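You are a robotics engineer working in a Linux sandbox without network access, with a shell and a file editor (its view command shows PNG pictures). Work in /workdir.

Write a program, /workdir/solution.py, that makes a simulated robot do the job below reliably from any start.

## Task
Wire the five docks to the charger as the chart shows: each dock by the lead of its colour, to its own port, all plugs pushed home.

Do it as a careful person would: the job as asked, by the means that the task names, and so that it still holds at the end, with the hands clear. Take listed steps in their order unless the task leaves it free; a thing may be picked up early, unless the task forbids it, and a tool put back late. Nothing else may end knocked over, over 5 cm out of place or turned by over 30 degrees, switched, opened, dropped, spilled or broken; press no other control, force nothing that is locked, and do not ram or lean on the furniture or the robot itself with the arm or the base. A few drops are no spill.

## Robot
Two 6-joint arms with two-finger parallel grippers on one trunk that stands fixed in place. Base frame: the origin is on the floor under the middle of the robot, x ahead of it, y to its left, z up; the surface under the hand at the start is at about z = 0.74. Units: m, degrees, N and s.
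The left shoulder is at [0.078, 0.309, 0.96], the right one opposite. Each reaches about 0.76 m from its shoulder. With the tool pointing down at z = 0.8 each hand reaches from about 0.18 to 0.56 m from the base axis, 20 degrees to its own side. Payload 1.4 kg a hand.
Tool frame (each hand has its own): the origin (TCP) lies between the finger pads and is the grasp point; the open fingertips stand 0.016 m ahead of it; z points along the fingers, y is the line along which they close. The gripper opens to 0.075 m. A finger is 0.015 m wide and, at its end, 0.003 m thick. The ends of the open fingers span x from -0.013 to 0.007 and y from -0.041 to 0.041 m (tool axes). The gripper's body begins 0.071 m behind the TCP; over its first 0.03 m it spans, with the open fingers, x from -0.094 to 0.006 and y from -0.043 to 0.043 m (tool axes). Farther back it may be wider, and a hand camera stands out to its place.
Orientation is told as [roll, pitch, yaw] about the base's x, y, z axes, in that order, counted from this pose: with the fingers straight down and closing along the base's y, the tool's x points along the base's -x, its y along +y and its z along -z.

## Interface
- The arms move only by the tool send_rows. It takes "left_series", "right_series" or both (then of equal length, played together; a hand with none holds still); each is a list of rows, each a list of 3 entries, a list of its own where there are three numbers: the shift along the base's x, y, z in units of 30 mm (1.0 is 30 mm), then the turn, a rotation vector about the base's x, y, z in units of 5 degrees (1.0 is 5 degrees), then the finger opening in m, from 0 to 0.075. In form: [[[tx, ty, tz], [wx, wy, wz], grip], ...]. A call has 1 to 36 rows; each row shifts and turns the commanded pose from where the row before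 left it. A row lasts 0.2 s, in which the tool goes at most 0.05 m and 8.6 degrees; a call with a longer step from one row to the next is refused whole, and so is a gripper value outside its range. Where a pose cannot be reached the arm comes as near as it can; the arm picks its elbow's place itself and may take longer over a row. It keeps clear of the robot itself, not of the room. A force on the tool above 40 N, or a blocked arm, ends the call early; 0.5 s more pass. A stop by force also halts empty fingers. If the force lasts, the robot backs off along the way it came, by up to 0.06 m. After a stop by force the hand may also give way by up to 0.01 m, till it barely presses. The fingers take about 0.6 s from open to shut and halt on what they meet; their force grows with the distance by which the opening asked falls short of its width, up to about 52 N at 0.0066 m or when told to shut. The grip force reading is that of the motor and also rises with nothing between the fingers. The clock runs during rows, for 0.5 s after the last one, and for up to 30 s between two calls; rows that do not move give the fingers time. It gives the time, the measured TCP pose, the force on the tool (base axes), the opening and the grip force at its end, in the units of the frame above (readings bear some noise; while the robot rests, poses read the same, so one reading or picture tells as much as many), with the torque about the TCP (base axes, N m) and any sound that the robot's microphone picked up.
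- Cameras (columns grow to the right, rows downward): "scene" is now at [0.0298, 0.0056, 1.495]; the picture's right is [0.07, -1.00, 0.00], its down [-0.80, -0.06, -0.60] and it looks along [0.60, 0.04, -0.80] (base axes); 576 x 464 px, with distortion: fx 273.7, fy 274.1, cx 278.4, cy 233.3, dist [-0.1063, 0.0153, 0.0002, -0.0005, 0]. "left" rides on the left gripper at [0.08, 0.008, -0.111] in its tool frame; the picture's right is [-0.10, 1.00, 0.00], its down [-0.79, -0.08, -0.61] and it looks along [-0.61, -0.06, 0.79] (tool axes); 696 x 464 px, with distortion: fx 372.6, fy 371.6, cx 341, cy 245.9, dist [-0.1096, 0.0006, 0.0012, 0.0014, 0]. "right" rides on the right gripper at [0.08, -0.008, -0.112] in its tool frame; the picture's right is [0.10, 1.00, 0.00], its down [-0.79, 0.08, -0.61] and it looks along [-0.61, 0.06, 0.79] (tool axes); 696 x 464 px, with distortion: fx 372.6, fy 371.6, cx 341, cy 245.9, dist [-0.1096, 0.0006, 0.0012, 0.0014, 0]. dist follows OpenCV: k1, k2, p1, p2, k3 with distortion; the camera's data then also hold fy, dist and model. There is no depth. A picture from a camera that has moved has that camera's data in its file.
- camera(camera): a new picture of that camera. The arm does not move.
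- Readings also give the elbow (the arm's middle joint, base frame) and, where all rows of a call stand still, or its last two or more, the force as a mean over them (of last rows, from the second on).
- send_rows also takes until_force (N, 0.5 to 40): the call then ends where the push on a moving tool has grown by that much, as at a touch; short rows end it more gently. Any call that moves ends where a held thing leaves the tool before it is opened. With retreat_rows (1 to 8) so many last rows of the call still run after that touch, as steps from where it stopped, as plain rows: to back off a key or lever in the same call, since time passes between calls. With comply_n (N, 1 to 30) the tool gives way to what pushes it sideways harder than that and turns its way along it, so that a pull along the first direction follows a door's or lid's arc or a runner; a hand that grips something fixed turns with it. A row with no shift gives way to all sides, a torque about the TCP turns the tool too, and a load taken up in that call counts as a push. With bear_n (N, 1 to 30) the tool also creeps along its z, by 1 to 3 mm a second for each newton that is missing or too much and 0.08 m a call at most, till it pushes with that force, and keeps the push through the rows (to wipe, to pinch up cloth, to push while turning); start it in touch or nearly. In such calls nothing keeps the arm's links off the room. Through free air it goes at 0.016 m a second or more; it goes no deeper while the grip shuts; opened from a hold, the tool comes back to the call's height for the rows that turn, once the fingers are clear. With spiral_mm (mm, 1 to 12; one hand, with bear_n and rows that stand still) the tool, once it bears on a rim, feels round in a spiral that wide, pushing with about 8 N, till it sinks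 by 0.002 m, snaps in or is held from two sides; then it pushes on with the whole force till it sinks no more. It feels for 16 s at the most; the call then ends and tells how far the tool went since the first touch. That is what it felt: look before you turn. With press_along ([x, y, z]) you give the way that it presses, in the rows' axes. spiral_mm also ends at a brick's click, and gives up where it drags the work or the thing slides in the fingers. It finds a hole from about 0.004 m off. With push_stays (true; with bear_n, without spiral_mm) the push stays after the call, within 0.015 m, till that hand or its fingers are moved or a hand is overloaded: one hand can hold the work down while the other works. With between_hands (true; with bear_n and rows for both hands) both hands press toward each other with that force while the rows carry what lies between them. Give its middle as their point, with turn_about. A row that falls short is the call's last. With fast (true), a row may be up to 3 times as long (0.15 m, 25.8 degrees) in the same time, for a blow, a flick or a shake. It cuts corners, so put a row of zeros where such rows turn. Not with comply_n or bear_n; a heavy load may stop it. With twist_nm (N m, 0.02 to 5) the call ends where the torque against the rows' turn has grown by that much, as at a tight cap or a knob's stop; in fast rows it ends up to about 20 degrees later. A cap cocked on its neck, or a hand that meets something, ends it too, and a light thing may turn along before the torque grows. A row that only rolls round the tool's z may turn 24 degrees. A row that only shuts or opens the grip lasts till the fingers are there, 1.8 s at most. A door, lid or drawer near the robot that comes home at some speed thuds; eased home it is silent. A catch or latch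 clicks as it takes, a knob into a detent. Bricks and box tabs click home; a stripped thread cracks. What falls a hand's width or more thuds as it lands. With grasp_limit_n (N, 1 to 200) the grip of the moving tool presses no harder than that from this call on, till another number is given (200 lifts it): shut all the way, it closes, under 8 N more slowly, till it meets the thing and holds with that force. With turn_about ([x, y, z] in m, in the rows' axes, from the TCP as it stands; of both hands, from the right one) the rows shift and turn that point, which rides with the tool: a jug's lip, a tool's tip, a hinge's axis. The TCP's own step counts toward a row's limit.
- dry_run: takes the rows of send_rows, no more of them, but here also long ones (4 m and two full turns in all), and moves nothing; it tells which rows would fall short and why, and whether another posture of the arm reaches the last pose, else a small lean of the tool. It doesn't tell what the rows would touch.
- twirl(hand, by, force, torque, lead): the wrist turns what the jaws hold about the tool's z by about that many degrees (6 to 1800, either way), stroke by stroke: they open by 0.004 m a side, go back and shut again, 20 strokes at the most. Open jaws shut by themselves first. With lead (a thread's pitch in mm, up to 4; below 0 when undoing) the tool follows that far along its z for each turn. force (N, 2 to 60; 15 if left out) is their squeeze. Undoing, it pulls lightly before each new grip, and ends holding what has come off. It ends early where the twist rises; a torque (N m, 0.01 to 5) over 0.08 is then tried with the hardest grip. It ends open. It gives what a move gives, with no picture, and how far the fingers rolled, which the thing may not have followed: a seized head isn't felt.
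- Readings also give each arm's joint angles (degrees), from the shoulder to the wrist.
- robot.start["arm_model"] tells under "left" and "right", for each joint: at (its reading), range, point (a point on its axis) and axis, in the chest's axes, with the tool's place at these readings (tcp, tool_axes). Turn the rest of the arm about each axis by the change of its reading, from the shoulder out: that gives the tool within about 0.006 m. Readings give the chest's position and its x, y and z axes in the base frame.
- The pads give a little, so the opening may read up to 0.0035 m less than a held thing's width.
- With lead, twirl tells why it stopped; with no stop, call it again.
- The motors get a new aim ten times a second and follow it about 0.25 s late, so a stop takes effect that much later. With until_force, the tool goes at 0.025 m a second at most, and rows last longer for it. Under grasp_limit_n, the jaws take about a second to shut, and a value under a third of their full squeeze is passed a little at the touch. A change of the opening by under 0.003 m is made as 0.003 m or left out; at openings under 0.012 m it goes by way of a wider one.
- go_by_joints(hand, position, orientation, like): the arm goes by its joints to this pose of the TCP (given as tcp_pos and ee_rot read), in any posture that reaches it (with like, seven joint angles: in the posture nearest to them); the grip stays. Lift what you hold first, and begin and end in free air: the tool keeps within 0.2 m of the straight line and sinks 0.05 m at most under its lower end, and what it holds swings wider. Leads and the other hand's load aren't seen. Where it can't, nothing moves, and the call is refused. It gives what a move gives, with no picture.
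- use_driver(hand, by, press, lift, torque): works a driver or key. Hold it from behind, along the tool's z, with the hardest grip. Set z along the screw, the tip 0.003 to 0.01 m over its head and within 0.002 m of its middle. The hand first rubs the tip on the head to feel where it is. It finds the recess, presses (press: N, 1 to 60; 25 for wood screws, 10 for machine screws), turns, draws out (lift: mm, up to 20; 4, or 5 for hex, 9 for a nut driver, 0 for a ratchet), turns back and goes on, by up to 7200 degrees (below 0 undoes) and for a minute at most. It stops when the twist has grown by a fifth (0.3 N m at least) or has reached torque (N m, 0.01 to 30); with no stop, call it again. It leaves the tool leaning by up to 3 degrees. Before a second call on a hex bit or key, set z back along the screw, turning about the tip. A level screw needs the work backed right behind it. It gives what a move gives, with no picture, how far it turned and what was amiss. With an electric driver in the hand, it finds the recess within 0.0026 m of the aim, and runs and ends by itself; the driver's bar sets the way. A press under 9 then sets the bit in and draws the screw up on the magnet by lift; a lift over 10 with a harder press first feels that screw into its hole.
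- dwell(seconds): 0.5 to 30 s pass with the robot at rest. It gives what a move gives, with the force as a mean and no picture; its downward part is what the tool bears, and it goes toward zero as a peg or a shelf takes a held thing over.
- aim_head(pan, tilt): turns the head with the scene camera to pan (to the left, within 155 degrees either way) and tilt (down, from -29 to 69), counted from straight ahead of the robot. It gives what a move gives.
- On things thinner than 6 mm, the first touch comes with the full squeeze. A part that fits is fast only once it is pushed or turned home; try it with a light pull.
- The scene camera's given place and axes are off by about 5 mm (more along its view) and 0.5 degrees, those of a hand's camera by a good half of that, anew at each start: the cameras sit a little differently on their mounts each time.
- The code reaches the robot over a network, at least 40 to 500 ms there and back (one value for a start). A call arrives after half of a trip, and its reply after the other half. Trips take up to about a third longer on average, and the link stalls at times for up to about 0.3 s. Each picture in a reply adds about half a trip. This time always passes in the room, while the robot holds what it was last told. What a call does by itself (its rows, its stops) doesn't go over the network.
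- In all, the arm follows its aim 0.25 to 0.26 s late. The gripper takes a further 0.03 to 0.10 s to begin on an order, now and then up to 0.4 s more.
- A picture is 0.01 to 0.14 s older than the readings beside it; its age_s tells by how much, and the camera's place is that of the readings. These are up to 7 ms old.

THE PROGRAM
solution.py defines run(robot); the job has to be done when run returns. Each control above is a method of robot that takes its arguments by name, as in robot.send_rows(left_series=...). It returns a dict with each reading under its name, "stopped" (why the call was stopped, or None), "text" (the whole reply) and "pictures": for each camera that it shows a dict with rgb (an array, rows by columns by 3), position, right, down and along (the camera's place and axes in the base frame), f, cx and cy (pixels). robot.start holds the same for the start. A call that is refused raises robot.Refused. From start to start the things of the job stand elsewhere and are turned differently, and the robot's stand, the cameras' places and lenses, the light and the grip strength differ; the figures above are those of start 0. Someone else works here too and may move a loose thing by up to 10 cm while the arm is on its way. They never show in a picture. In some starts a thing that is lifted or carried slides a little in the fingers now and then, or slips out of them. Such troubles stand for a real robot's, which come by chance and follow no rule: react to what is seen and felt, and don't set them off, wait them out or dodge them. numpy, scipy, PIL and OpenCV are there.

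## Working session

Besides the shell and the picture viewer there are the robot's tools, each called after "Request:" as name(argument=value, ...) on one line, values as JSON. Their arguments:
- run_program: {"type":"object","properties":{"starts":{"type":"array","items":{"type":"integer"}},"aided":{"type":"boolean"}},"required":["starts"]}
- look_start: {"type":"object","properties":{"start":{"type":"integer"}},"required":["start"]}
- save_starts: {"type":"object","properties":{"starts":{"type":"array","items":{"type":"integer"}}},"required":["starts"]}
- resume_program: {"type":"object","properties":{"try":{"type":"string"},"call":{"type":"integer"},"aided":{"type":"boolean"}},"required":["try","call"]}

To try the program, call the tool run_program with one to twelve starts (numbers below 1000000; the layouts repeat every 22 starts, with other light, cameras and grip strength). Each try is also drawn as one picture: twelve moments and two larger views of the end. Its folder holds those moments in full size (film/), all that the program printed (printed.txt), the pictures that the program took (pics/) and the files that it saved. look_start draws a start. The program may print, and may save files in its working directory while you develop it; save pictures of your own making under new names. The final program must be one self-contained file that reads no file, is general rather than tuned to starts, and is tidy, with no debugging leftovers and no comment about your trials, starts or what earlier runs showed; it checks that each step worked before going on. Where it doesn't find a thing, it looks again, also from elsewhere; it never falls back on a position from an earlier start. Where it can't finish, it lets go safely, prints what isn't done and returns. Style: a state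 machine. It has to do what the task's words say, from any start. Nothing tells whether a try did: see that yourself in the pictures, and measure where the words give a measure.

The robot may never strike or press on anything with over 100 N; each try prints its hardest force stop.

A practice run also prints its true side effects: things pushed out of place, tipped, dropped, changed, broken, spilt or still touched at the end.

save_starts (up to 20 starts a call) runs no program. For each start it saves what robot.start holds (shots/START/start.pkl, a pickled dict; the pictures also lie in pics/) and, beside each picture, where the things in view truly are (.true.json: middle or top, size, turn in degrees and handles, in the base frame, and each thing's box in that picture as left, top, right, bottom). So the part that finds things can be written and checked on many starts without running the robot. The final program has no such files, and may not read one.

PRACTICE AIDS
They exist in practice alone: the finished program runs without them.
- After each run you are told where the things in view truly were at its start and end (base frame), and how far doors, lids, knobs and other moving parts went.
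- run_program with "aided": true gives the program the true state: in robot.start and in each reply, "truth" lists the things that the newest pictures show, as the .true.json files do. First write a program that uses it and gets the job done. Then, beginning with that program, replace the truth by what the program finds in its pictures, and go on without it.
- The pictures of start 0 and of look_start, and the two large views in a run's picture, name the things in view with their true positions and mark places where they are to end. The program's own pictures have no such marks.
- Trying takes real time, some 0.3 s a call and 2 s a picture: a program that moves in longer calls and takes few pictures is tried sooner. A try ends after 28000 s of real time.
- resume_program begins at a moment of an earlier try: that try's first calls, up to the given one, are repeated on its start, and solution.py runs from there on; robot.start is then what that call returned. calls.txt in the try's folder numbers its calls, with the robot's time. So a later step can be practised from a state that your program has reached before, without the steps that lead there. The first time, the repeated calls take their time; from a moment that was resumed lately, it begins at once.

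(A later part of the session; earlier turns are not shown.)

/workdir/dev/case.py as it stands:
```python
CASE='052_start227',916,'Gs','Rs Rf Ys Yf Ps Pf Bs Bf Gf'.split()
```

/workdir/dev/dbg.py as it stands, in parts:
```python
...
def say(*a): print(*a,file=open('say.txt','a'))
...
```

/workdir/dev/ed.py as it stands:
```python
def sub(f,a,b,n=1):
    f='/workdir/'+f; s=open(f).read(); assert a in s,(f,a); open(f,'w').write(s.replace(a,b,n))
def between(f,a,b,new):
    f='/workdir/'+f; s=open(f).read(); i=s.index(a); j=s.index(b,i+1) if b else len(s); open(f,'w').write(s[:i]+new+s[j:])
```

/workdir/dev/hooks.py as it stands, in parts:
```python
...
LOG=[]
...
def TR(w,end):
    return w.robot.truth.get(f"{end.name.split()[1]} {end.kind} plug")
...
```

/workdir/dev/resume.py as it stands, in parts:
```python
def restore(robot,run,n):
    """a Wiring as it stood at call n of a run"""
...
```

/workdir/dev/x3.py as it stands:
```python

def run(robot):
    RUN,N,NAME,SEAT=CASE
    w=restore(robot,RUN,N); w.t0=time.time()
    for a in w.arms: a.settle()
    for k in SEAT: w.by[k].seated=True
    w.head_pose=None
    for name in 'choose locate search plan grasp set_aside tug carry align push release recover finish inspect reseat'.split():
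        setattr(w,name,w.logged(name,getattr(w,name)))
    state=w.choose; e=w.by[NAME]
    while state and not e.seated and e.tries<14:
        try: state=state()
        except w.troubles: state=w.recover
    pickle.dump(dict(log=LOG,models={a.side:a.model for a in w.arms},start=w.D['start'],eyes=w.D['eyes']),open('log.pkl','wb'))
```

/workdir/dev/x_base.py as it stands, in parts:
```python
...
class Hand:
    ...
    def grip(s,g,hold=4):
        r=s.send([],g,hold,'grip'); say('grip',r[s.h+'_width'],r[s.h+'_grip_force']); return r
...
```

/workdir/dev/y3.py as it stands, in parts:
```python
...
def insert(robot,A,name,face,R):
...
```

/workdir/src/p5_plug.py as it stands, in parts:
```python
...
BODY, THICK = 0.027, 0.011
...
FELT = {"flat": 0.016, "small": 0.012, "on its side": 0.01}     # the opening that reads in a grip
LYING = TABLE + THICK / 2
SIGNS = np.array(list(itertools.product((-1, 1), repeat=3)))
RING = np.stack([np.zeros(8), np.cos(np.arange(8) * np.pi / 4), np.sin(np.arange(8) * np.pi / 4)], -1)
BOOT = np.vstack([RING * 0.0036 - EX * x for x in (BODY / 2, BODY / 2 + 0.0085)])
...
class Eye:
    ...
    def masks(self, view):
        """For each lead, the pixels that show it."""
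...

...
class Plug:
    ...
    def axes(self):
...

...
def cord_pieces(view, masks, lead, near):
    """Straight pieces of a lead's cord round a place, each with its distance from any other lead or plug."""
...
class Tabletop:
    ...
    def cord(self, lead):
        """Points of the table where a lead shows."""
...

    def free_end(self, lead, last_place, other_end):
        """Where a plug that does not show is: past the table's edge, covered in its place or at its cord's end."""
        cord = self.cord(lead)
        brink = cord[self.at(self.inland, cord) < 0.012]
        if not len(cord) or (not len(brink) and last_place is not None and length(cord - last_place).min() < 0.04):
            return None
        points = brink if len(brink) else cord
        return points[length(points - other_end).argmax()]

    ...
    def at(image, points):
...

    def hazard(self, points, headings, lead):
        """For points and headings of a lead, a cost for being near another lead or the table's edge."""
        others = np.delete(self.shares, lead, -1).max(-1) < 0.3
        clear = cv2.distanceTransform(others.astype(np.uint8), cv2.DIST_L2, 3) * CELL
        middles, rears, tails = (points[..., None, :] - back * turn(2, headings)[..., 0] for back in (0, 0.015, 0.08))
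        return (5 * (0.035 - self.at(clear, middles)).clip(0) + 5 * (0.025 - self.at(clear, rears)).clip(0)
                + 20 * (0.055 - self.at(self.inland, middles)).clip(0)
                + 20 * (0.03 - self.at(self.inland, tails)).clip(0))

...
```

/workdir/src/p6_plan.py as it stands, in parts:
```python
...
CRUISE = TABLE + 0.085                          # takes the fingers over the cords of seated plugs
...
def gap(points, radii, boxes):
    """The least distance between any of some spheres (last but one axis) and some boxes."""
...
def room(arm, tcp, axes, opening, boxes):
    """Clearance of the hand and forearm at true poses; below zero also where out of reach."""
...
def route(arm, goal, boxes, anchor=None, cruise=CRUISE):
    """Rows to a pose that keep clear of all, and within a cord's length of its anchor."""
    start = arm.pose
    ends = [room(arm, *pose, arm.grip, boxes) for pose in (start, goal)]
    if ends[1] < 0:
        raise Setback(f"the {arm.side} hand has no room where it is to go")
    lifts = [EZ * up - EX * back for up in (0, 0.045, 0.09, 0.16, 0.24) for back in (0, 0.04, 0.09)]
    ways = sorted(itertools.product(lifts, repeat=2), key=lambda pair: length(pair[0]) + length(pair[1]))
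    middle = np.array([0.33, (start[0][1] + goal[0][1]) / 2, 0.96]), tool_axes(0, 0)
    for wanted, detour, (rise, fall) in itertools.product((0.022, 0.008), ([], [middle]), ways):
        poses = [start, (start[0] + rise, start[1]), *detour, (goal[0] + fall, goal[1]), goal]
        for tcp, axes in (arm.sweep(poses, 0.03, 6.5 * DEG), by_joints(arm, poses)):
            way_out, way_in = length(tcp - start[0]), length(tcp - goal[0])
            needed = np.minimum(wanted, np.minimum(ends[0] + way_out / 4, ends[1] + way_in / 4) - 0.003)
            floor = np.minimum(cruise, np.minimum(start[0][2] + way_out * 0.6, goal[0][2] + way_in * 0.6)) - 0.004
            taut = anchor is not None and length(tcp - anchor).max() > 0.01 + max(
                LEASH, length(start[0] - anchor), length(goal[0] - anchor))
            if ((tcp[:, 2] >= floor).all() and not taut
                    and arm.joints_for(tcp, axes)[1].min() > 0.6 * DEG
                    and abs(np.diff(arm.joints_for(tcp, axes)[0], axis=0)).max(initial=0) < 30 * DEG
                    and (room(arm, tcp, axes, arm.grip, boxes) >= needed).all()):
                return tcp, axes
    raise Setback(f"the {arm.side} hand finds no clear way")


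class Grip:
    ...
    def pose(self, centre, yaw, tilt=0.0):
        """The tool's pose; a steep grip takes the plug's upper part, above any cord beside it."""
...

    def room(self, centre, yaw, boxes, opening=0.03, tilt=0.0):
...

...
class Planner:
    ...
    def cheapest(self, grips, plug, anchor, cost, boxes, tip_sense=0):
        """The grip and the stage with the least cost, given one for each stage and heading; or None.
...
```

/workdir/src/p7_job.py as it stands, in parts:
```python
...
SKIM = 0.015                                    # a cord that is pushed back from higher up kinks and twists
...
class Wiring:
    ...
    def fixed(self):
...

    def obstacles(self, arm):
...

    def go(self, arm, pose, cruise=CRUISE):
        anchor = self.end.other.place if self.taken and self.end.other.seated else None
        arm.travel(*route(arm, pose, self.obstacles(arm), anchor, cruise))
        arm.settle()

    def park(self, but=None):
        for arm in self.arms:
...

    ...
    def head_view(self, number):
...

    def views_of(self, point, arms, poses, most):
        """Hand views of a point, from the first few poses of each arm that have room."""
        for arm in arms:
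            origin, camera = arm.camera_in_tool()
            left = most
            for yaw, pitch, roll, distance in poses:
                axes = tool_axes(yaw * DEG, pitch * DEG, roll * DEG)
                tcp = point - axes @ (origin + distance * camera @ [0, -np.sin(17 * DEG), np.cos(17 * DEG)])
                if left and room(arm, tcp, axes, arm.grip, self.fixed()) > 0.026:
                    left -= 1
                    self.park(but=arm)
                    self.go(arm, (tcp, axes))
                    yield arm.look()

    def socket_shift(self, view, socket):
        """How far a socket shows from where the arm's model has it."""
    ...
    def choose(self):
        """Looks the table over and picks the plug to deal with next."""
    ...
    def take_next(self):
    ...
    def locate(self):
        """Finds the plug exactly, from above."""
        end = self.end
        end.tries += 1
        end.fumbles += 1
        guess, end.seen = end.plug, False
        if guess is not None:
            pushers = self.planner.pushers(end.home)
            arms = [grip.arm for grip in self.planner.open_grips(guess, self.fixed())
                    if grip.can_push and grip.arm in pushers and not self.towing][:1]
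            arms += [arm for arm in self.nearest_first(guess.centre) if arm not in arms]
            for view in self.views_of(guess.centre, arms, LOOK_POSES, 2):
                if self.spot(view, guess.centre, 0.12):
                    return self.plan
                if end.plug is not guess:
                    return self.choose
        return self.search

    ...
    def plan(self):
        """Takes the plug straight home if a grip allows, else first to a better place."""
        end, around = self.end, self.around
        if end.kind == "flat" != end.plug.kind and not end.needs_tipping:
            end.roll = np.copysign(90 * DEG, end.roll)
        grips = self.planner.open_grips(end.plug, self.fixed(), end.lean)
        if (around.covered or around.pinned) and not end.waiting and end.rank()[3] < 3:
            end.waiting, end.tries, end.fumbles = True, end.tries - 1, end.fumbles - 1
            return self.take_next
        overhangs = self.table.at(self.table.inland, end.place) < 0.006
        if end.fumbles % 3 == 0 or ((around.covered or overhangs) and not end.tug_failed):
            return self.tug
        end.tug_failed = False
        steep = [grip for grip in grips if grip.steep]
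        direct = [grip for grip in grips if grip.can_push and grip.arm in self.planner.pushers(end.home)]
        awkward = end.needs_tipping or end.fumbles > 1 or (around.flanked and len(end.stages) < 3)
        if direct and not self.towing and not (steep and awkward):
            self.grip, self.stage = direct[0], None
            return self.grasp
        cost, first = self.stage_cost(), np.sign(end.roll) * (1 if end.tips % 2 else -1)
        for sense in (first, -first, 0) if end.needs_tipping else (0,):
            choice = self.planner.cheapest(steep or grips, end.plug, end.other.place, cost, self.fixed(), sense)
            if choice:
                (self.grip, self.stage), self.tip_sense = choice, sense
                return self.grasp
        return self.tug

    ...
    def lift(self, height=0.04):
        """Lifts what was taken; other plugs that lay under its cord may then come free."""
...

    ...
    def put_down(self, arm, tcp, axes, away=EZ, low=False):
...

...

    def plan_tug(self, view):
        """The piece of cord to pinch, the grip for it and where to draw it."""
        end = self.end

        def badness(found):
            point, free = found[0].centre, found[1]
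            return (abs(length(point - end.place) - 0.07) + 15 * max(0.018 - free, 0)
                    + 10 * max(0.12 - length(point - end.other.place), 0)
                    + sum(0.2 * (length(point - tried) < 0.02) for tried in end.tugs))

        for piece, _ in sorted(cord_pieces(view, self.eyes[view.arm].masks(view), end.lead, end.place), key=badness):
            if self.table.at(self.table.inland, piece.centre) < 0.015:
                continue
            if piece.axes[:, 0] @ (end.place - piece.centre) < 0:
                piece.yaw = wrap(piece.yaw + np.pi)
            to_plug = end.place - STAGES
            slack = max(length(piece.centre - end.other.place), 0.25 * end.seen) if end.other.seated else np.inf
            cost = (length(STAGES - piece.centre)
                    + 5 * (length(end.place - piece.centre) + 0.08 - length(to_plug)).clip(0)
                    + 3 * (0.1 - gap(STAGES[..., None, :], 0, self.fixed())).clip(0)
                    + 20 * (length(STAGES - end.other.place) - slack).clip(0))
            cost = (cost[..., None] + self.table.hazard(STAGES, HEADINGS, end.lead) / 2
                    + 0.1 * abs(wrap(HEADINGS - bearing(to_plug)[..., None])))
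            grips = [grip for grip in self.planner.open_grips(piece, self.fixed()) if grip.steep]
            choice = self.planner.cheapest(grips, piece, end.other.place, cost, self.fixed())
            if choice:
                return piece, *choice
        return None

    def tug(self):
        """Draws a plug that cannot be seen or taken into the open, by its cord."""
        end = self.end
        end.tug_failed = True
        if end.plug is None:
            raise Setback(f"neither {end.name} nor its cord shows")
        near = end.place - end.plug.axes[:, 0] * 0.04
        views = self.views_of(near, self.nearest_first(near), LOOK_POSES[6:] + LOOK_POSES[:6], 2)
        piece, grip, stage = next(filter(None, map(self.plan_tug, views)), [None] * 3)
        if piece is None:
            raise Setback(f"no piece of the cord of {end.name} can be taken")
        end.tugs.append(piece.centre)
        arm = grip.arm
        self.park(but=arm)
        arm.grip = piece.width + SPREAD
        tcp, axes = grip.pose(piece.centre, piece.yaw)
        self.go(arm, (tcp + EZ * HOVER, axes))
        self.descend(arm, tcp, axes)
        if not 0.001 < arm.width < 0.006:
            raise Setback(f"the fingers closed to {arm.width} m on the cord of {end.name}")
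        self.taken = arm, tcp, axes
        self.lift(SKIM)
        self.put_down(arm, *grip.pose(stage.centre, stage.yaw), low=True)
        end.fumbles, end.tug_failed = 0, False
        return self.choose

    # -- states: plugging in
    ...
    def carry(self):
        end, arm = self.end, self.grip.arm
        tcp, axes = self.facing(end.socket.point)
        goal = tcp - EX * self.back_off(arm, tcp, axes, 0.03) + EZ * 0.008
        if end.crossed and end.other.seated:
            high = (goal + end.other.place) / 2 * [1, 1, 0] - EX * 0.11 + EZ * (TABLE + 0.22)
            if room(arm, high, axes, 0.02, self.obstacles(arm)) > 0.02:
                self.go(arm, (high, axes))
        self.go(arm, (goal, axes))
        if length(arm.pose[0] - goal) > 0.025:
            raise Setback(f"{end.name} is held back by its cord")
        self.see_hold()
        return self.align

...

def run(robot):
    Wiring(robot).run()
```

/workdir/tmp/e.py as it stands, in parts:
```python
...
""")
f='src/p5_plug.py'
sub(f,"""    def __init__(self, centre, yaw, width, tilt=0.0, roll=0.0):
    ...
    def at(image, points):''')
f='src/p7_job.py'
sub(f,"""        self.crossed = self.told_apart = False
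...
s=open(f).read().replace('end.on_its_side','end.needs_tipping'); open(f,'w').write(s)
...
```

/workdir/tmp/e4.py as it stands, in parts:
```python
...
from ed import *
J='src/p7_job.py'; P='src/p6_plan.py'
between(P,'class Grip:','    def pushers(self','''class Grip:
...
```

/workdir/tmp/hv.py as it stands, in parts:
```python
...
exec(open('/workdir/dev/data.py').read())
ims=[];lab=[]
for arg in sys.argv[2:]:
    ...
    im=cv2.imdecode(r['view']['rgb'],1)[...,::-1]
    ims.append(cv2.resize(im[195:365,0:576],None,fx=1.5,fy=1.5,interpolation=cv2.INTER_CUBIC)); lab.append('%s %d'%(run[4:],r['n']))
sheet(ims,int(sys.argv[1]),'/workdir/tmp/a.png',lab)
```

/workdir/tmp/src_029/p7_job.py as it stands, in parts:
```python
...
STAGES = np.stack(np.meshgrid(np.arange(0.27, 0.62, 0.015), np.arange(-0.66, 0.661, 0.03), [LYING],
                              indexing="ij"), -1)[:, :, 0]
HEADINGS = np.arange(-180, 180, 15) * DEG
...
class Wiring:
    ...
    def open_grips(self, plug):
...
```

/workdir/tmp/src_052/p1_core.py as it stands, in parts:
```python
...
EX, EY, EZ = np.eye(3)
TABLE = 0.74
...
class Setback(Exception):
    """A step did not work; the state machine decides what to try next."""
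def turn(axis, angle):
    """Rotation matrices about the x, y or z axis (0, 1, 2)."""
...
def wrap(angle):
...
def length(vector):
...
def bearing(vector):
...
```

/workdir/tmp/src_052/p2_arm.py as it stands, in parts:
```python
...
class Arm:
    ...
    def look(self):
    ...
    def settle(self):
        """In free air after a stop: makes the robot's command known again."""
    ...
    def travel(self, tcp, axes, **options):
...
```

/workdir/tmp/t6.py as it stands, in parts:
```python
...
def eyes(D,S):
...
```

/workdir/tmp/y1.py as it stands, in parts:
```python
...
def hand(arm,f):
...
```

View /workdir/tmp/a.png

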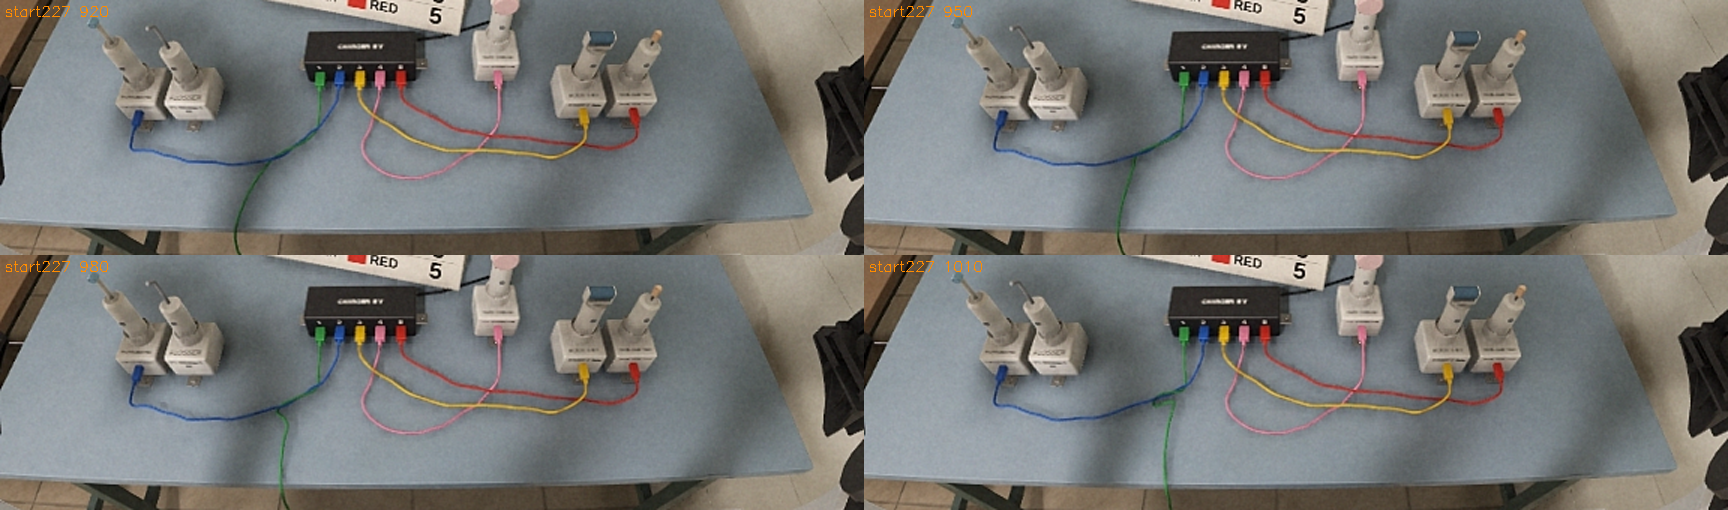

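```bash
cd /workdir && python3 - <<'E'
import sys; sys.path.insert(0,'dev')
from ed import *
sub('src/p7_job.py','''        overhangs = self.table.at(self.table.inland, end.place) < 0.006
        if end.fumbles % 3 == 0 or ((around.covered or overhangs) and not end.tug_failed):
''','''        if end.fumbles % 3 == 0 or ((around.covered or self.table.margin(end.place) < 0.006) and not end.tug_failed):
''')
sub('src/p5_plug.py','''        brink = cord[self.at(self.inland, cord) < 0.012]''','''        brink = cord[self.margin(cord) < BRINK]''')
sub('src/p5_plug.py','''    def hazard(self, points, headings, lead):''','''    def margin(self, points):
        """How far points are from the table's edge."""
        return self.at(self.inland, points)

    def hazard(self, points, headings, lead):''')
sub('src/p5_plug.py','''                + 20 * (0.055 - self.at(self.inland, middles)).clip(0)
                + 20 * (0.03 - self.at(self.inland, tails)).clip(0))''','''                + 20 * (0.055 - self.margin(middles)).clip(0) + 20 * (0.03 - self.margin(tails)).clip(0))''')
sub('src/p5_plug.py','''LYING = TABLE + THICK / 2
''','''LYING = TABLE + THICK / 2
BRINK = 0.012                                   # a cord this near the table's edge runs over it
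''')
sub('src/p7_job.py','''    def plan_tug(self, view):
        """The piece of cord to pinch, the grip for it and where to draw it."""
        end = self.end

        def badness(found):
            point, free = found[0].centre, found[1]
            return (abs(length(point - end.place) - 0.07) + 15''','''    def dangles(self):
        """Whether the plug at hand hangs down past the table's edge."""
        return not self.end.seen and self.table.margin(self.end.place) < BRINK

    def plan_tug(self, view):
        """The piece of cord to pinch, the grip for it and where to draw it."""
        end = self.end
        offset, pull, inland = (0.02, 0.2, 0.15) if self.dangles() else (0.07, 0.08, 0)

        def badness(found):
            point, free = found[0].centre, found[1]
            return (abs(length(point - end.place) - offset) + 15''')
sub('src/p7_job.py','''            if self.table.at(self.table.inland, piece.centre) < 0.015:''','''            if self.table.margin(piece.centre) < 0.015:''')
sub('src/p7_job.py','''                    + 5 * (length(end.place - piece.centre) + 0.08 - length(to_plug)).clip(0)
''','''                    + 5 * (length(end.place - piece.centre) + pull - length(to_plug)).clip(0)
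                    + 10 * (inland - self.table.margin(STAGES)).clip(0)
''')
sub('src/p7_job.py','''        self.lift(SKIM)
        self.put_down(arm, *grip.pose(stage.centre, stage.yaw), low=True)
''','''        self.lift(SKIM)
        if self.dangles():
            self.haul(arm, (tcp + 2 * grip.pose(stage.centre, stage.yaw)[0]) / 3, axes)
        self.put_down(arm, *grip.pose(stage.centre, stage.yaw), low=True)
''')
sub('src/p7_job.py','''    def tug(self):
''','''    def haul(self, arm, over, axes):
        """Lifts a dangling cord above a place, as high as its other end allows, to bring its plug in."""
        other = self.end.other
        slack = length(arm.pose[0] - other.place) if other.seated else np.inf
        for high in over + np.outer(np.arange(0.26, 0.05, -0.02), EZ):
            if length(high - other.place) < slack and room(arm, high, axes, 0.01, self.obstacles(arm)) > 0.02:
                return self.go(arm, (high, axes), TABLE)

    def tug(self):
''')
sub('src/p7_job.py','''        end = self.end
        if end.fumbles % 2:
            middle''','''        end = self.end
        if end.fumbles % 2 and not self.dangles():
            middle''')
sub('src/p7_job.py','''        return not self.end.seen and self.table.margin(self.end.place) < BRINK''','''        return self.end.plug and not self.end.seen and self.table.margin(self.end.place) < BRINK''')
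sub('dev/x3.py','''    w.head_pose=None''','''    w.head_pose=None; w.LIMIT=9999''')
E
./build.sh "dev/resume.py dev/x3.py dev/case.py"
```

```text
(no output)
```

Request:
resume_program(try="052_start227", call=916, aided=true)

```text
start 227: the program ran to its end; ended at 2435 s after 166 calls; force stops 0; side effects: none; picture: runs/055_start227/film.png
truly, at the start (base frame, m): blue lead middle [0.403, 0.07, 0.742]; blue flat plug middle [0.403, 0.316, 0.745], turned 0.0 degrees; blue small plug middle [0.403, -0.176, 0.745], turned -180.0 degrees; green lead middle [0.309, -0.032, 0.742]; green flat plug middle [0.308, 0.214, 0.745], turned 1.0 degrees; green small plug middle [0.315, -0.277, 0.745], turned -179.0 degrees; pink lead middle [0.467, 0.037, 0.742]; pink flat plug middle [0.446, 0.282, 0.745], turned 5.0 degrees; pink small plug middle [0.487, -0.209, 0.745], turned -175.0 degrees; yellow lead middle [0.38, 0.178, 0.744]; yellow flat plug middle [0.375, 0.422, 0.745], turned 4.0 degrees; yellow small plug middle [0.329, -0.055, 0.745], turned 155.0 degrees; red lead middle [0.332, 0.057, 0.748]; red flat plug middle [0.361, 0.298, 0.748], turned 57.0 degrees; red small plug middle [0.347, -0.186, 0.746], turned -128.0 degrees; cordless flosser middle [0.483, 0.39, 0.881], turned -90.0 degrees
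truly, at the end (base frame, m): blue lead middle [0.376, 0.296, 0.761]; blue flat plug middle [0.501, 0.131, 0.774], turned -91.0 degrees; blue small plug middle [0.421, 0.48, 0.774], turned -90.0 degrees; green lead middle [0.305, 0.183, 0.723]; green flat plug middle [0.5, 0.166, 0.773], turned -87.0 degrees; pink lead middle [0.387, -0.022, 0.752]; pink flat plug middle [0.501, 0.059, 0.774], turned -90.0 degrees; pink small plug middle [0.501, -0.15, 0.774], turned -90.0 degrees; yellow lead middle [0.389, -0.09, 0.758]; yellow flat plug middle [0.501, 0.095, 0.774], turned -89.0 degrees; yellow small plug middle [0.421, -0.289, 0.774], turned -92.0 degrees; red lead middle [0.4, -0.174, 0.761]; red flat plug middle [0.501, 0.023, 0.774], turned -89.0 degrees; red small plug middle [0.42, -0.379, 0.774], turned -92.0 degrees; cordless toothbrush middle [0.483, 0.48, 0.883], turned -90.0 degrees; cordless flosser middle [0.483, 0.39, 0.881], turned -90.0 degrees
```

```bash
cd /workdir && python3 dev/brief.py 055_start227 -v | cut -c1-420 | head -30; python3 tmp/hv.py 2 055_start227:900-1000
```

```text
 choose#918
Gs #920 notseen near [0.24 0.28] true [0.213, 0.287, 0.556] notseen near [0.24 0.28] true [0.213, 0.287, 0.556] search#924 tug#924 piece [0.257 0.276] left -12 to [0.39 0.12] land [-2 -0 2.2] fixed choose#936
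Gs #938 notseen near [0.24 0.15] true [0.22, 0.157, 0.562] notseen near [0.24 0.15] true [0.22, 0.157, 0.562] notseen near [0.24 0.15] true [0.22, 0.157, 0.562] notseen near [0.24 0.15] true [0.22, 0.157, 0.562] search#947 tug#947 piece [0.253 0.157] left -12 to [0.405 0.24] land [-0.5 -1.6 2.4] fixed choose#960
Gs #962 notseen near [0.24 0.15] true [0.216, 0.151, 0.575] notseen near [0.24 0.15] true [0.216, 0.151, 0.575] notseen near [0.24 0.15] true [0.216, 0.151, 0.575] notseen near [0.24 0.15] true [0.216, 0.151, 0.575] search#971 tug#971 piece [0.275 0.154] left 0 to [0.435 0.27] land [-2.7 -1.2 0] choose#983
Gs #985 notseen near [0.24 0.19] true [0.216, 0.177, 0.559] notseen near [0.24 0.19] true [0.216, 0.177, 0.559] notseen near [0.24 0.19] true [0.216, 0.177, 0.559] !! SETBACK the right hand finds no clear way recover#992 choose#992
Gs #994 notseen near [0.24 0.19] true [0.216, 0.177, 0.559] notseen near [0.24 0.19] true [0.216, 0.177, 0.559] notseen near [0.24 0.19] true [0.216, 0.177, 0.559] !! SETBACK the right hand finds no clear way recover#1001 choose#1001
Gs #1003 notseen near [0.24 0.19] true [0.216, 0.177, 0.559] notseen near [0.24 0.19] true [0.216, 0.177, 0.559] notseen near [0.24 0.19] true [0.216, 0.177, 0.559] !! SETBACK the right hand finds no clear way recover#1010 choose#1010
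Gs #1012 notseen near [0.24 0.19] true [0.216, 0.177, 0.559] notseen near [0.24 0.19] true [0.216, 0.177, 0.559] notseen near [0.24 0.19] true [0.216, 0.177, 0.559] !! SETBACK the right hand finds no clear way recover#1019 choose#1019
Gs #1021 notseen near [0.24 0.19] true [0.216, 0.177, 0.559] notseen near [0.24 0.19] true [0.216, 0.177, 0.559] notseen near [0.24 0.19] true [0.216, 0.177, 0.559] !! SETBACK the right hand finds no clear way recover#1028 choose#1028
Gs #1030 notseen near [0.24 0.19] true [0.216, 0.177, 0.559] notseen near [0.24 0.19] true [0.216, 0.177, 0.559] notseen near [0.24 0.19] true [0.216, 0.177, 0.559] !! SETBACK the right hand finds no clear way recover#1037 choose#1037
Gs #1039 notseen near [0.24 0.19] true [0.216, 0.177, 0.559] notseen near [0.24 0.19] true [0.216, 0.177, 0.559] notseen near [0.24 0.19] true [0.216, 0.177, 0.559] !! SETBACK the right hand finds no clear way recover#1046 choose#1046
Gs #1048 notseen near [0.24 0.19] true [0.216, 0.177, 0.559] notseen near [0.24 0.19] true [0.216, 0.177, 0.559] notseen near [0.24 0.19] true [0.216, 0.177, 0.559] !! SETBACK the right hand finds no clear way recover#1055 choose#1055
Gs #1057 notseen near [0.24 0.19] true [0.216, 0.177, 0.559] notseen near [0.24 0.19] true [0.216, 0.177, 0.559] notseen near [0.24 0.19] true [0.216, 0.177, 0.559] !! SETBACK the right hand finds no clear way recover#1064 choose#1064
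Gs #1066 notseen near [0.24 0.19] true [0.216, 0.177, 0.559] notseen near [0.24 0.19] true [0.216, 0.177, 0.559] notseen near [0.24 0.19] true [0.216, 0.177, 0.559] !! SETBACK the right hand finds no clear way recover#1073 choose#1073
Gs #1075 notseen near [0.24 0.19] true [0.216, 0.177, 0.559] notseen near [0.24 0.19] true [0.216, 0.177, 0.559] notseen near [0.24 0.19] true [0.216, 0.177, 0.559] !! SETBACK the right hand finds no clear way 
```

View /workdir/runs/055_start227/film.png

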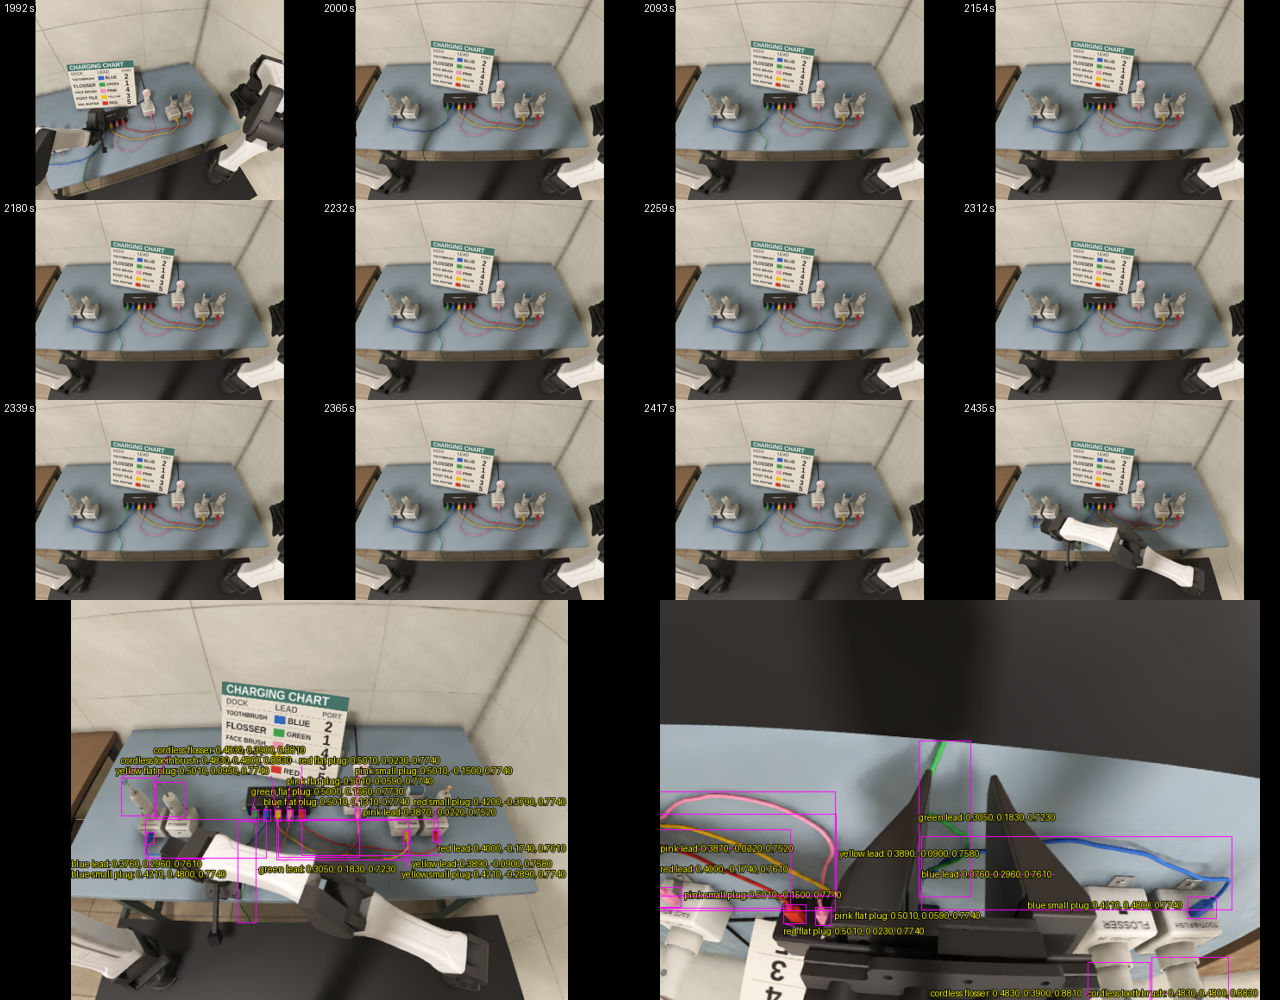

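```bash
cd /workdir && python3 - <<'E'
import sys; sys.path.insert(0,'dev')
from ed import *
sub('src/p7_job.py','''    def go(self, arm, pose, cruise=CRUISE):
        anchor = self.end.other.place if self.taken and self.end.other.seated else None
        arm.travel(*route(arm, pose, self.obstacles(arm), anchor, cruise))
        arm.settle()
''','''    def way(self, arm, pose, cruise=CRUISE):
        anchor = self.end.other.place if self.taken and self.end.other.seated else None
        return route(arm, pose, self.obstacles(arm), anchor, cruise)

    def go(self, arm, pose, cruise=CRUISE, needed=True):
        """Takes a hand to a pose; tells if there was a way."""
        anchor = self.end.other.place if self.taken and self.end.other.seated else None
        way = route(arm, pose, self.obstacles(arm), anchor, cruise)
        if way:
            arm.travel(*way)
            arm.settle()
        elif needed:
            raise Setback(f"the {arm.side} hand finds no clear way")
        return bool(way)
''')
between('src/p7_job.py','    def way(self','    def go(self','')
sub('src/p7_job.py','''                    left -= 1
                    self.park(but=arm)
                    self.go(arm, (tcp, axes))
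                    yield arm.look()
''','''                    self.park(but=arm)
                    if self.go(arm, (tcp, axes), needed=False):
                        left -= 1
                        yield arm.look()
''')
sub('src/p6_plan.py','''    """Rows to a pose that keep clear of all, and within a cord's length of its anchor."""''','''    """Rows to a pose that keep clear of all, and within a cord's length of its anchor; or None."""''')
sub('src/p6_plan.py','''        raise Setback(f"the {arm.side} hand has no room where it is to go")
''','''        return None
''')
sub('src/p6_plan.py','''    raise Setback(f"the {arm.side} hand finds no clear way")
''','''    return None
''')
sub('src/p7_job.py','''            if room(arm, high, axes, 0.02, self.obstacles(arm)) > 0.02:
                self.go(arm, (high, axes))
''','''            if room(arm, high, axes, 0.02, self.obstacles(arm)) > 0.02:
                self.go(arm, (high, axes), needed=False)
''')
open('dev/x10.py','w').write('''
def run(robot):
    RUN,N,NAME,SEAT=CASE
    w=restore(robot,RUN,N)
    for a in w.arms: a.settle()
    for k in SEAT: w.by[k].seated=True
    w.head_pose=None; e=w.by[NAME]; w.LIMIT=9999
    go=w.go
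    def g(arm,pose,*a,**k):
        r=go(arm,pose,*a,**k)
        if w.taken:
            w.head_view(0); t=TR(w,e); say('  at',arm.pose[0].round(3),arm.width,t and t['centre'])
        return r
    w.go=g
    for k in range(2):
        w.choose(); w.take_next(); s=w.locate(); say(s.__name__)
        if s.__name__=='plan': break
        w.tug(); w.head_view(0); say(TR(w,e))
    pickle.dump(dict(log=LOG,models={a.side:a.model for a in w.arms},start=w.D['start'],eyes=w.D['eyes']),open('log.pkl','wb'))
''')
E
./build.sh "dev/resume.py dev/x10.py dev/case.py"
```

```text
(no output)
```

Request:
resume_program(try="052_start227", call=916, aided=true)

```text
start 227: the program ran to its end; ended at 2089 s after 50 calls; force stops 0; side effects: none; picture: runs/056_start227/film.png
truly, at the start (base frame, m): blue lead middle [0.403, 0.07, 0.742]; blue flat plug middle [0.403, 0.316, 0.745], turned 0.0 degrees; blue small plug middle [0.403, -0.176, 0.745], turned -180.0 degrees; green lead middle [0.309, -0.032, 0.742]; green flat plug middle [0.308, 0.214, 0.745], turned 1.0 degrees; green small plug middle [0.315, -0.277, 0.745], turned -179.0 degrees; pink lead middle [0.467, 0.037, 0.742]; pink flat plug middle [0.446, 0.282, 0.745], turned 5.0 degrees; pink small plug middle [0.487, -0.209, 0.745], turned -175.0 degrees; yellow lead middle [0.38, 0.178, 0.744]; yellow flat plug middle [0.375, 0.422, 0.745], turned 4.0 degrees; yellow small plug middle [0.329, -0.055, 0.745], turned 155.0 degrees; red lead middle [0.332, 0.057, 0.748]; red flat plug middle [0.361, 0.298, 0.748], turned 57.0 degrees; red small plug middle [0.347, -0.186, 0.746], turned -128.0 degrees; cordless flosser middle [0.483, 0.39, 0.881], turned -90.0 degrees
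truly, at the end (base frame, m): blue lead middle [0.376, 0.297, 0.759]; blue flat plug middle [0.501, 0.131, 0.774], turned -91.0 degrees; blue small plug middle [0.421, 0.48, 0.774], turned -89.0 degrees; green lead middle [0.309, 0.191, 0.735]; green flat plug middle [0.5, 0.167, 0.774], turned -89.0 degrees; green small plug middle [0.221, 0.181, 0.579], turned 83.0 degrees; pink lead middle [0.387, -0.022, 0.752]; pink flat plug middle [0.501, 0.059, 0.774], turned -90.0 degrees; pink small plug middle [0.501, -0.15, 0.774], turned -90.0 degrees; yellow lead middle [0.389, -0.09, 0.758]; yellow flat plug middle [0.501, 0.095, 0.774], turned -89.0 degrees; yellow small plug middle [0.421, -0.289, 0.774], turned -92.0 degrees; red lead middle [0.4, -0.174, 0.761]; red flat plug middle [0.501, 0.023, 0.774], turned -89.0 degrees; red small plug middle [0.42, -0.379, 0.774], turned -92.0 degrees; cordless flosser middle [0.483, 0.39, 0.881], turned -90.0 degrees
```

```bash
cd /workdir && cut -c1-200 runs/056_start227/say.txt; sed -i 's/im\[195:365,0:576\],None,fx=1.5,fy=1.5/im[TOP:BOT,0:576],None,fx=1.5,fy=1.5/; s/^ims=\[\];lab=\[\]/import os; TOP,BOT=map(int,os.environ.get("ROWS","195,365").split(",")); ims=[];lab=[]/' tmp/hv.py; ROWS=170,440 python3 tmp/hv.py 2 056_start227:925-1000
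```

```text
    notseen near [0.24 0.28] true [0.213, 0.287, 0.556]
    notseen near [0.24 0.28] true [0.213, 0.287, 0.556]
search
    piece [0.258 0.276] left -12 to [0.39 0.12]
    land [-1.5  0.2  2. ] fixed
  at [0.346 0.175 0.937] 0.0023 [0.242, 0.193, 0.752]
  at [0.388 0.123 0.776] 0.0023 [0.211, 0.184, 0.71]
{'name': 'green small plug', 'centre': [0.235, 0.145, 0.563], 'size': [0.013, 0.011, 0.044], 'yaw': 99.0, 'tilt': 10, 'foot_top_z': [0.54, 0.585]}
    notseen near [0.24 0.15] true [0.22, 0.158, 0.563]
    notseen near [0.24 0.15] true [0.22, 0.158, 0.563]
    notseen near [0.24 0.15] true [0.22, 0.158, 0.563]
    notseen near [0.24 0.15] true [0.22, 0.158, 0.563]
search
    piece [0.254 0.157] left -12 to [0.405 0.24 ]
    land [ 0.4 -1.2  2.7] fixed
  at [0.357 0.212 0.954] 0.0017 [0.306, 0.2, 0.762]
  at [0.406 0.239 0.777] 0.0017 [0.23, 0.174, 0.737]
{'name': 'green small plug', 'centre': [0.223, 0.181, 0.579], 'size': [0.013, 0.011, 0.044], 'yaw': 89.0, 'tilt': 10, 'foot_top_z': [0.556, 0.602]}
```

View /workdir/tmp/a.png

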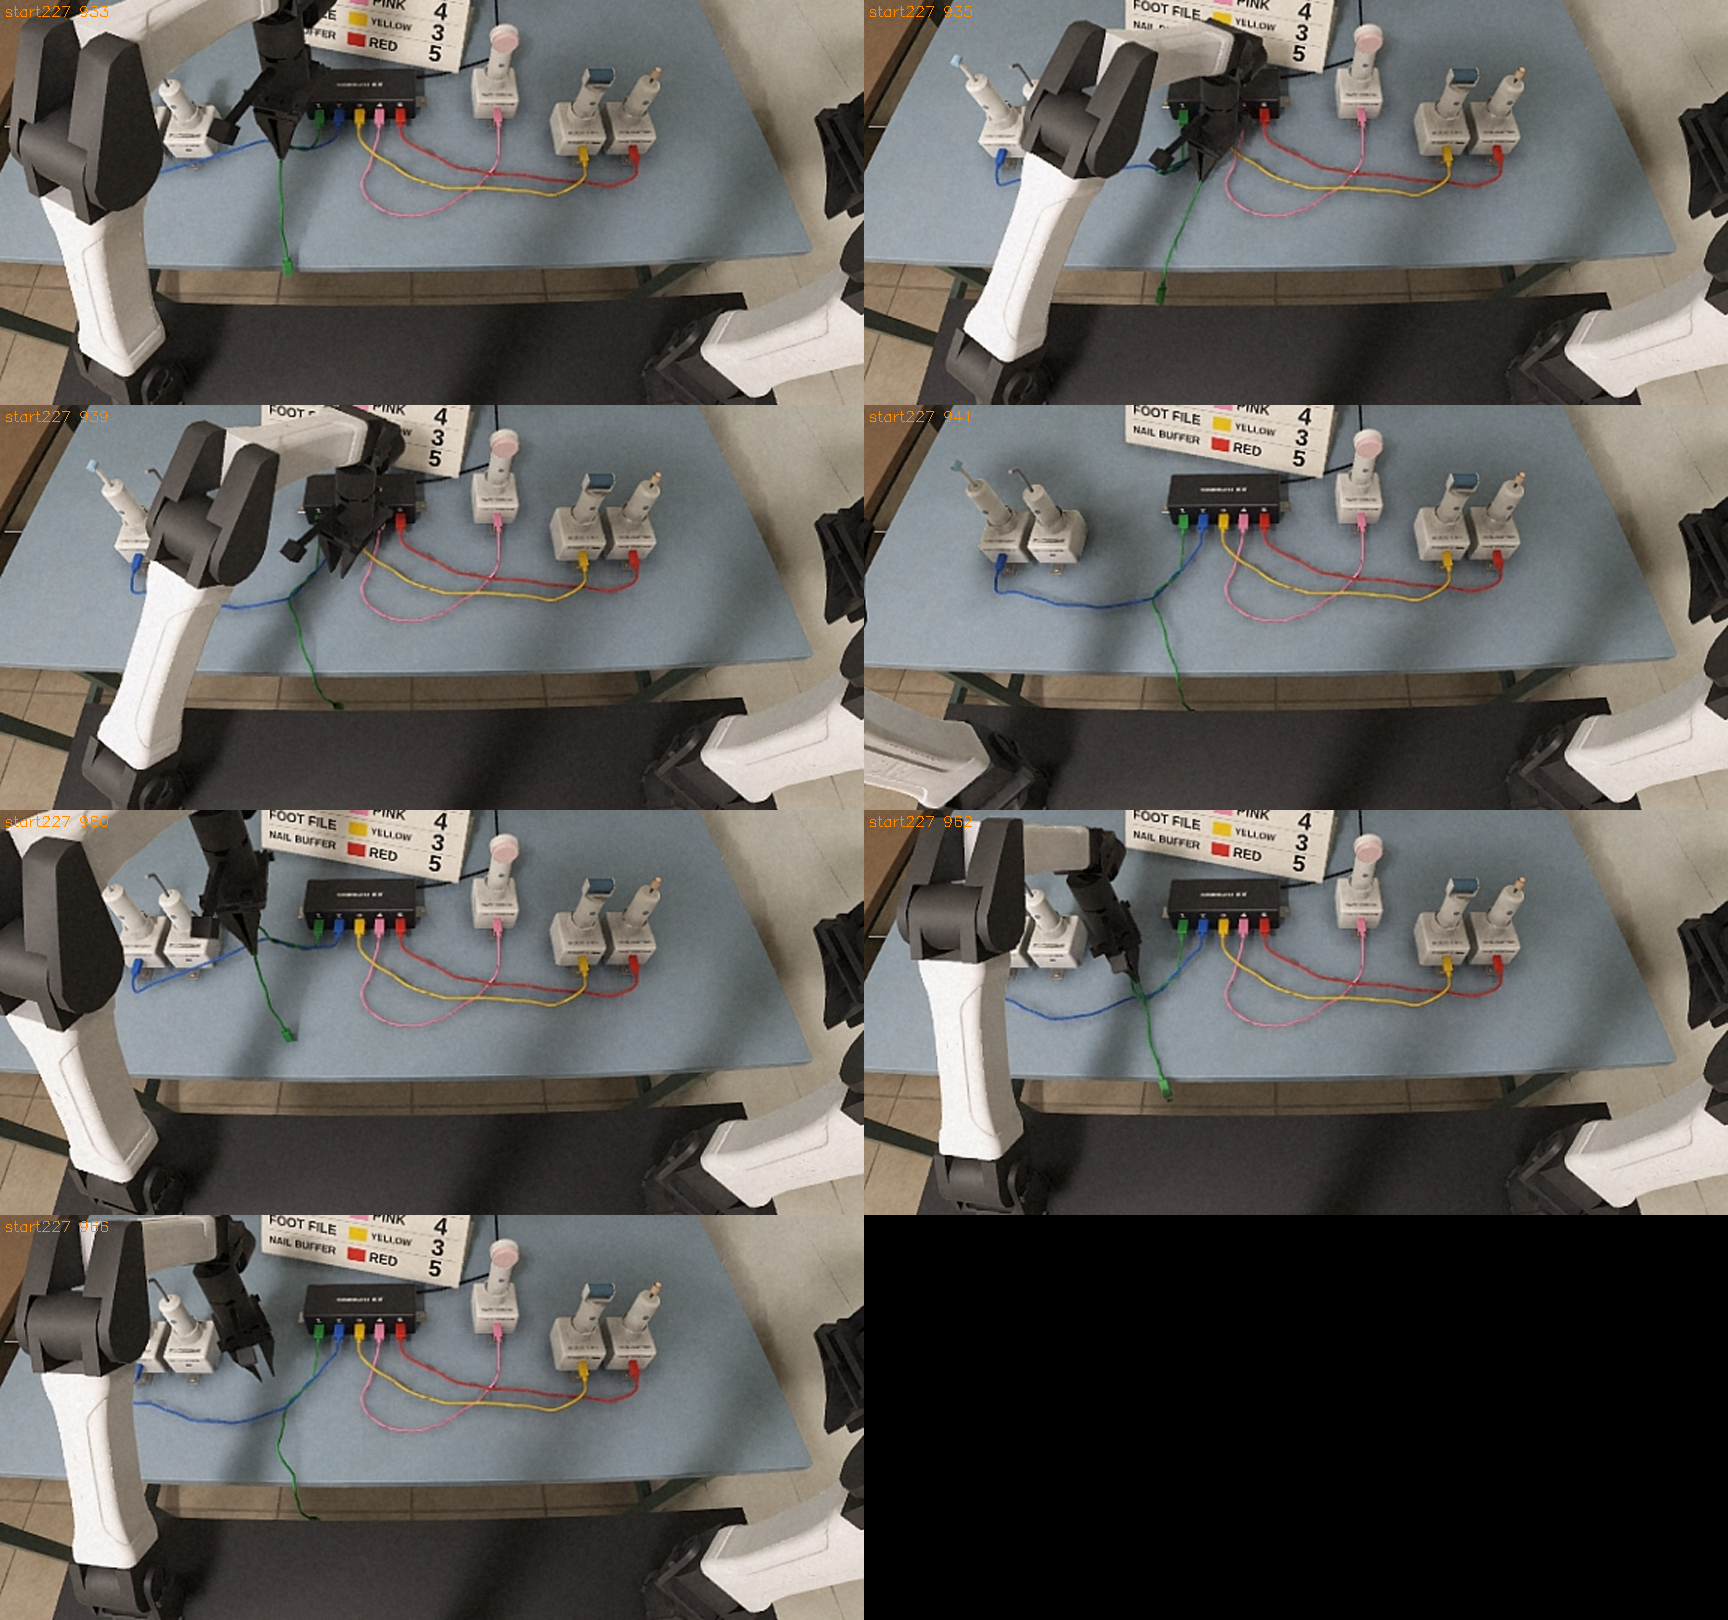

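```bash
cd /workdir && python3 - <<'E'
import sys; sys.path.insert(0,'dev')
from ed import *
between('src/p7_job.py','    def plan_tug(self, view):','    def tug(self):','''    def tug_cost(self, piece):
        """For each stage and heading, how badly it suits a piece of the cord at hand."""
        end, other, table = self.end, self.end.other, self.table
        to_plug = end.place - STAGES
        slack = max(length(piece.centre - other.place), 0.25 * end.seen) if other.seated else np.inf
        cost = (length(STAGES - piece.centre) + 3 * (0.1 - gap(STAGES[..., None, :], 0, self.fixed())).clip(0)
                + 20 * (length(STAGES - other.place) - slack).clip(0))[..., None]
        cost = cost + table.hazard(STAGES, HEADINGS, end.lead) / 2
        if self.dangles():
            plugs = STAGES[..., None, :] + 0.22 * turn(2, HEADINGS)[..., 0]
            return (cost + 10 * (0.13 - table.margin(STAGES)[..., None]).clip(0) + 10 * (0.1 - table.margin(plugs)).clip(0)
                    + 10 * (0.04 - gap(plugs[..., None, :], 0, self.fixed())).clip(0))
        return (cost + 5 * (length(end.place - piece.centre) + 0.08 - length(to_plug)).clip(0)[..., None]
                + 0.1 * abs(wrap(HEADINGS - bearing(to_plug)[..., None])))

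    def plan_tug(self, view):
        """The piece of cord to pinch, the grip for it and where to draw it."""
        end = self.end

        def badness(found):
            point, free = found[0].centre, found[1]
            return (abs(length(point - end.place) - (0.02 if self.dangles() else 0.07)) + 15 * max(0.018 - free, 0)
                    + 10 * max(0.12 - length(point - end.other.place), 0)
                    + sum(0.2 * (length(point - tried) < 0.02) for tried in end.tugs))

        for piece, _ in sorted(cord_pieces(view, self.eyes[view.arm].masks(view), end.lead, end.place), key=badness):
            if self.table.margin(piece.centre) < 0.015:
                continue
            if piece.axes[:, 0] @ (end.place - piece.centre) < 0:
                piece.yaw = wrap(piece.yaw + np.pi)
            grips = [grip for grip in self.planner.open_grips(piece, self.fixed()) if grip.steep]
            choice = self.planner.cheapest(grips, piece, end.other.place, self.tug_cost(piece), self.fixed())
            if choice:
                return piece, *choice
        return None

    def haul(self, arm, tcp, axes):
        """Lifts a dangling cord above a pose, as high as its other end allows, to bring its plug in."""
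        other = self.end.other
        slack = length(arm.pose[0] - other.place) if other.seated else np.inf
        for high in tcp + np.outer(np.arange(0.26, 0.05, -0.02), EZ):
            if length(high - other.place) < slack and self.go(arm, (high, axes), TABLE, needed=False):
                break

''')
sub('src/p7_job.py','''        if self.dangles():
            self.haul(arm, (tcp + 2 * grip.pose(stage.centre, stage.yaw)[0]) / 3, axes)
        self.put_down(arm, *grip.pose(stage.centre, stage.yaw), low=True)
''','''        tcp, axes = grip.pose(stage.centre, stage.yaw)
        if self.dangles():
            self.haul(arm, tcp, axes)
        self.put_down(arm, tcp, axes, low=True)
''')
sub('src/p7_job.py','''            return (cost + 10 * (0.13 - table.margin(STAGES)[..., None]).clip(0) + 10 * (0.1 - table.margin(plugs)).clip(0)
                    + 10 * (0.04 - gap(plugs[..., None, :], 0, self.fixed())).clip(0))''','''            return cost + 10 * ((0.13 - table.margin(STAGES)[..., None]).clip(0) + (0.1 - table.margin(plugs)).clip(0)
                                + (0.04 - gap(plugs[..., None, :], 0, self.fixed())).clip(0))''')
E
./build.sh "dev/resume.py dev/x3.py dev/case.py"; awk 'length>120{print FILENAME": "FNR}' src/*.py
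```

```text
(no output)
```

Request:
resume_program(try="052_start227", call=916, aided=true)

```text
start 227: the program ran to its end; ended at 2177 s after 77 calls; force stops 0; side effects: none; picture: runs/057_start227/film.png
truly, at the start (base frame, m): blue lead middle [0.403, 0.07, 0.742]; blue flat plug middle [0.403, 0.316, 0.745], turned 0.0 degrees; blue small plug middle [0.403, -0.176, 0.745], turned -180.0 degrees; green lead middle [0.309, -0.032, 0.742]; green flat plug middle [0.308, 0.214, 0.745], turned 1.0 degrees; green small plug middle [0.315, -0.277, 0.745], turned -179.0 degrees; pink lead middle [0.467, 0.037, 0.742]; pink flat plug middle [0.446, 0.282, 0.745], turned 5.0 degrees; pink small plug middle [0.487, -0.209, 0.745], turned -175.0 degrees; yellow lead middle [0.38, 0.178, 0.744]; yellow flat plug middle [0.375, 0.422, 0.745], turned 4.0 degrees; yellow small plug middle [0.329, -0.055, 0.745], turned 155.0 degrees; red lead middle [0.332, 0.057, 0.748]; red flat plug middle [0.361, 0.298, 0.748], turned 57.0 degrees; red small plug middle [0.347, -0.186, 0.746], turned -128.0 degrees; cordless flosser middle [0.483, 0.39, 0.881], turned -90.0 degrees
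truly, at the end (base frame, m): blue lead middle [0.379, 0.303, 0.755]; blue flat plug middle [0.501, 0.131, 0.774], turned -91.0 degrees; blue small plug middle [0.421, 0.48, 0.774], turned -91.0 degrees; green lead middle [0.363, 0.264, 0.761]; green flat plug middle [0.5, 0.167, 0.773], turned -88.0 degrees; green small plug middle [0.419, 0.39, 0.773], turned -90.0 degrees; pink lead middle [0.387, -0.022, 0.752]; pink flat plug middle [0.501, 0.059, 0.774], turned -90.0 degrees; pink small plug middle [0.501, -0.15, 0.774], turned -90.0 degrees; yellow lead middle [0.389, -0.09, 0.758]; yellow flat plug middle [0.501, 0.095, 0.774], turned -89.0 degrees; yellow small plug middle [0.421, -0.289, 0.774], turned -92.0 degrees; red lead middle [0.4, -0.174, 0.761]; red flat plug middle [0.501, 0.023, 0.774], turned -89.0 degrees; red small plug middle [0.42, -0.379, 0.774], turned -92.0 degrees; cordless flosser middle [0.483, 0.39, 0.881], turned -90.0 degrees
the green lead's dock plug is home
```

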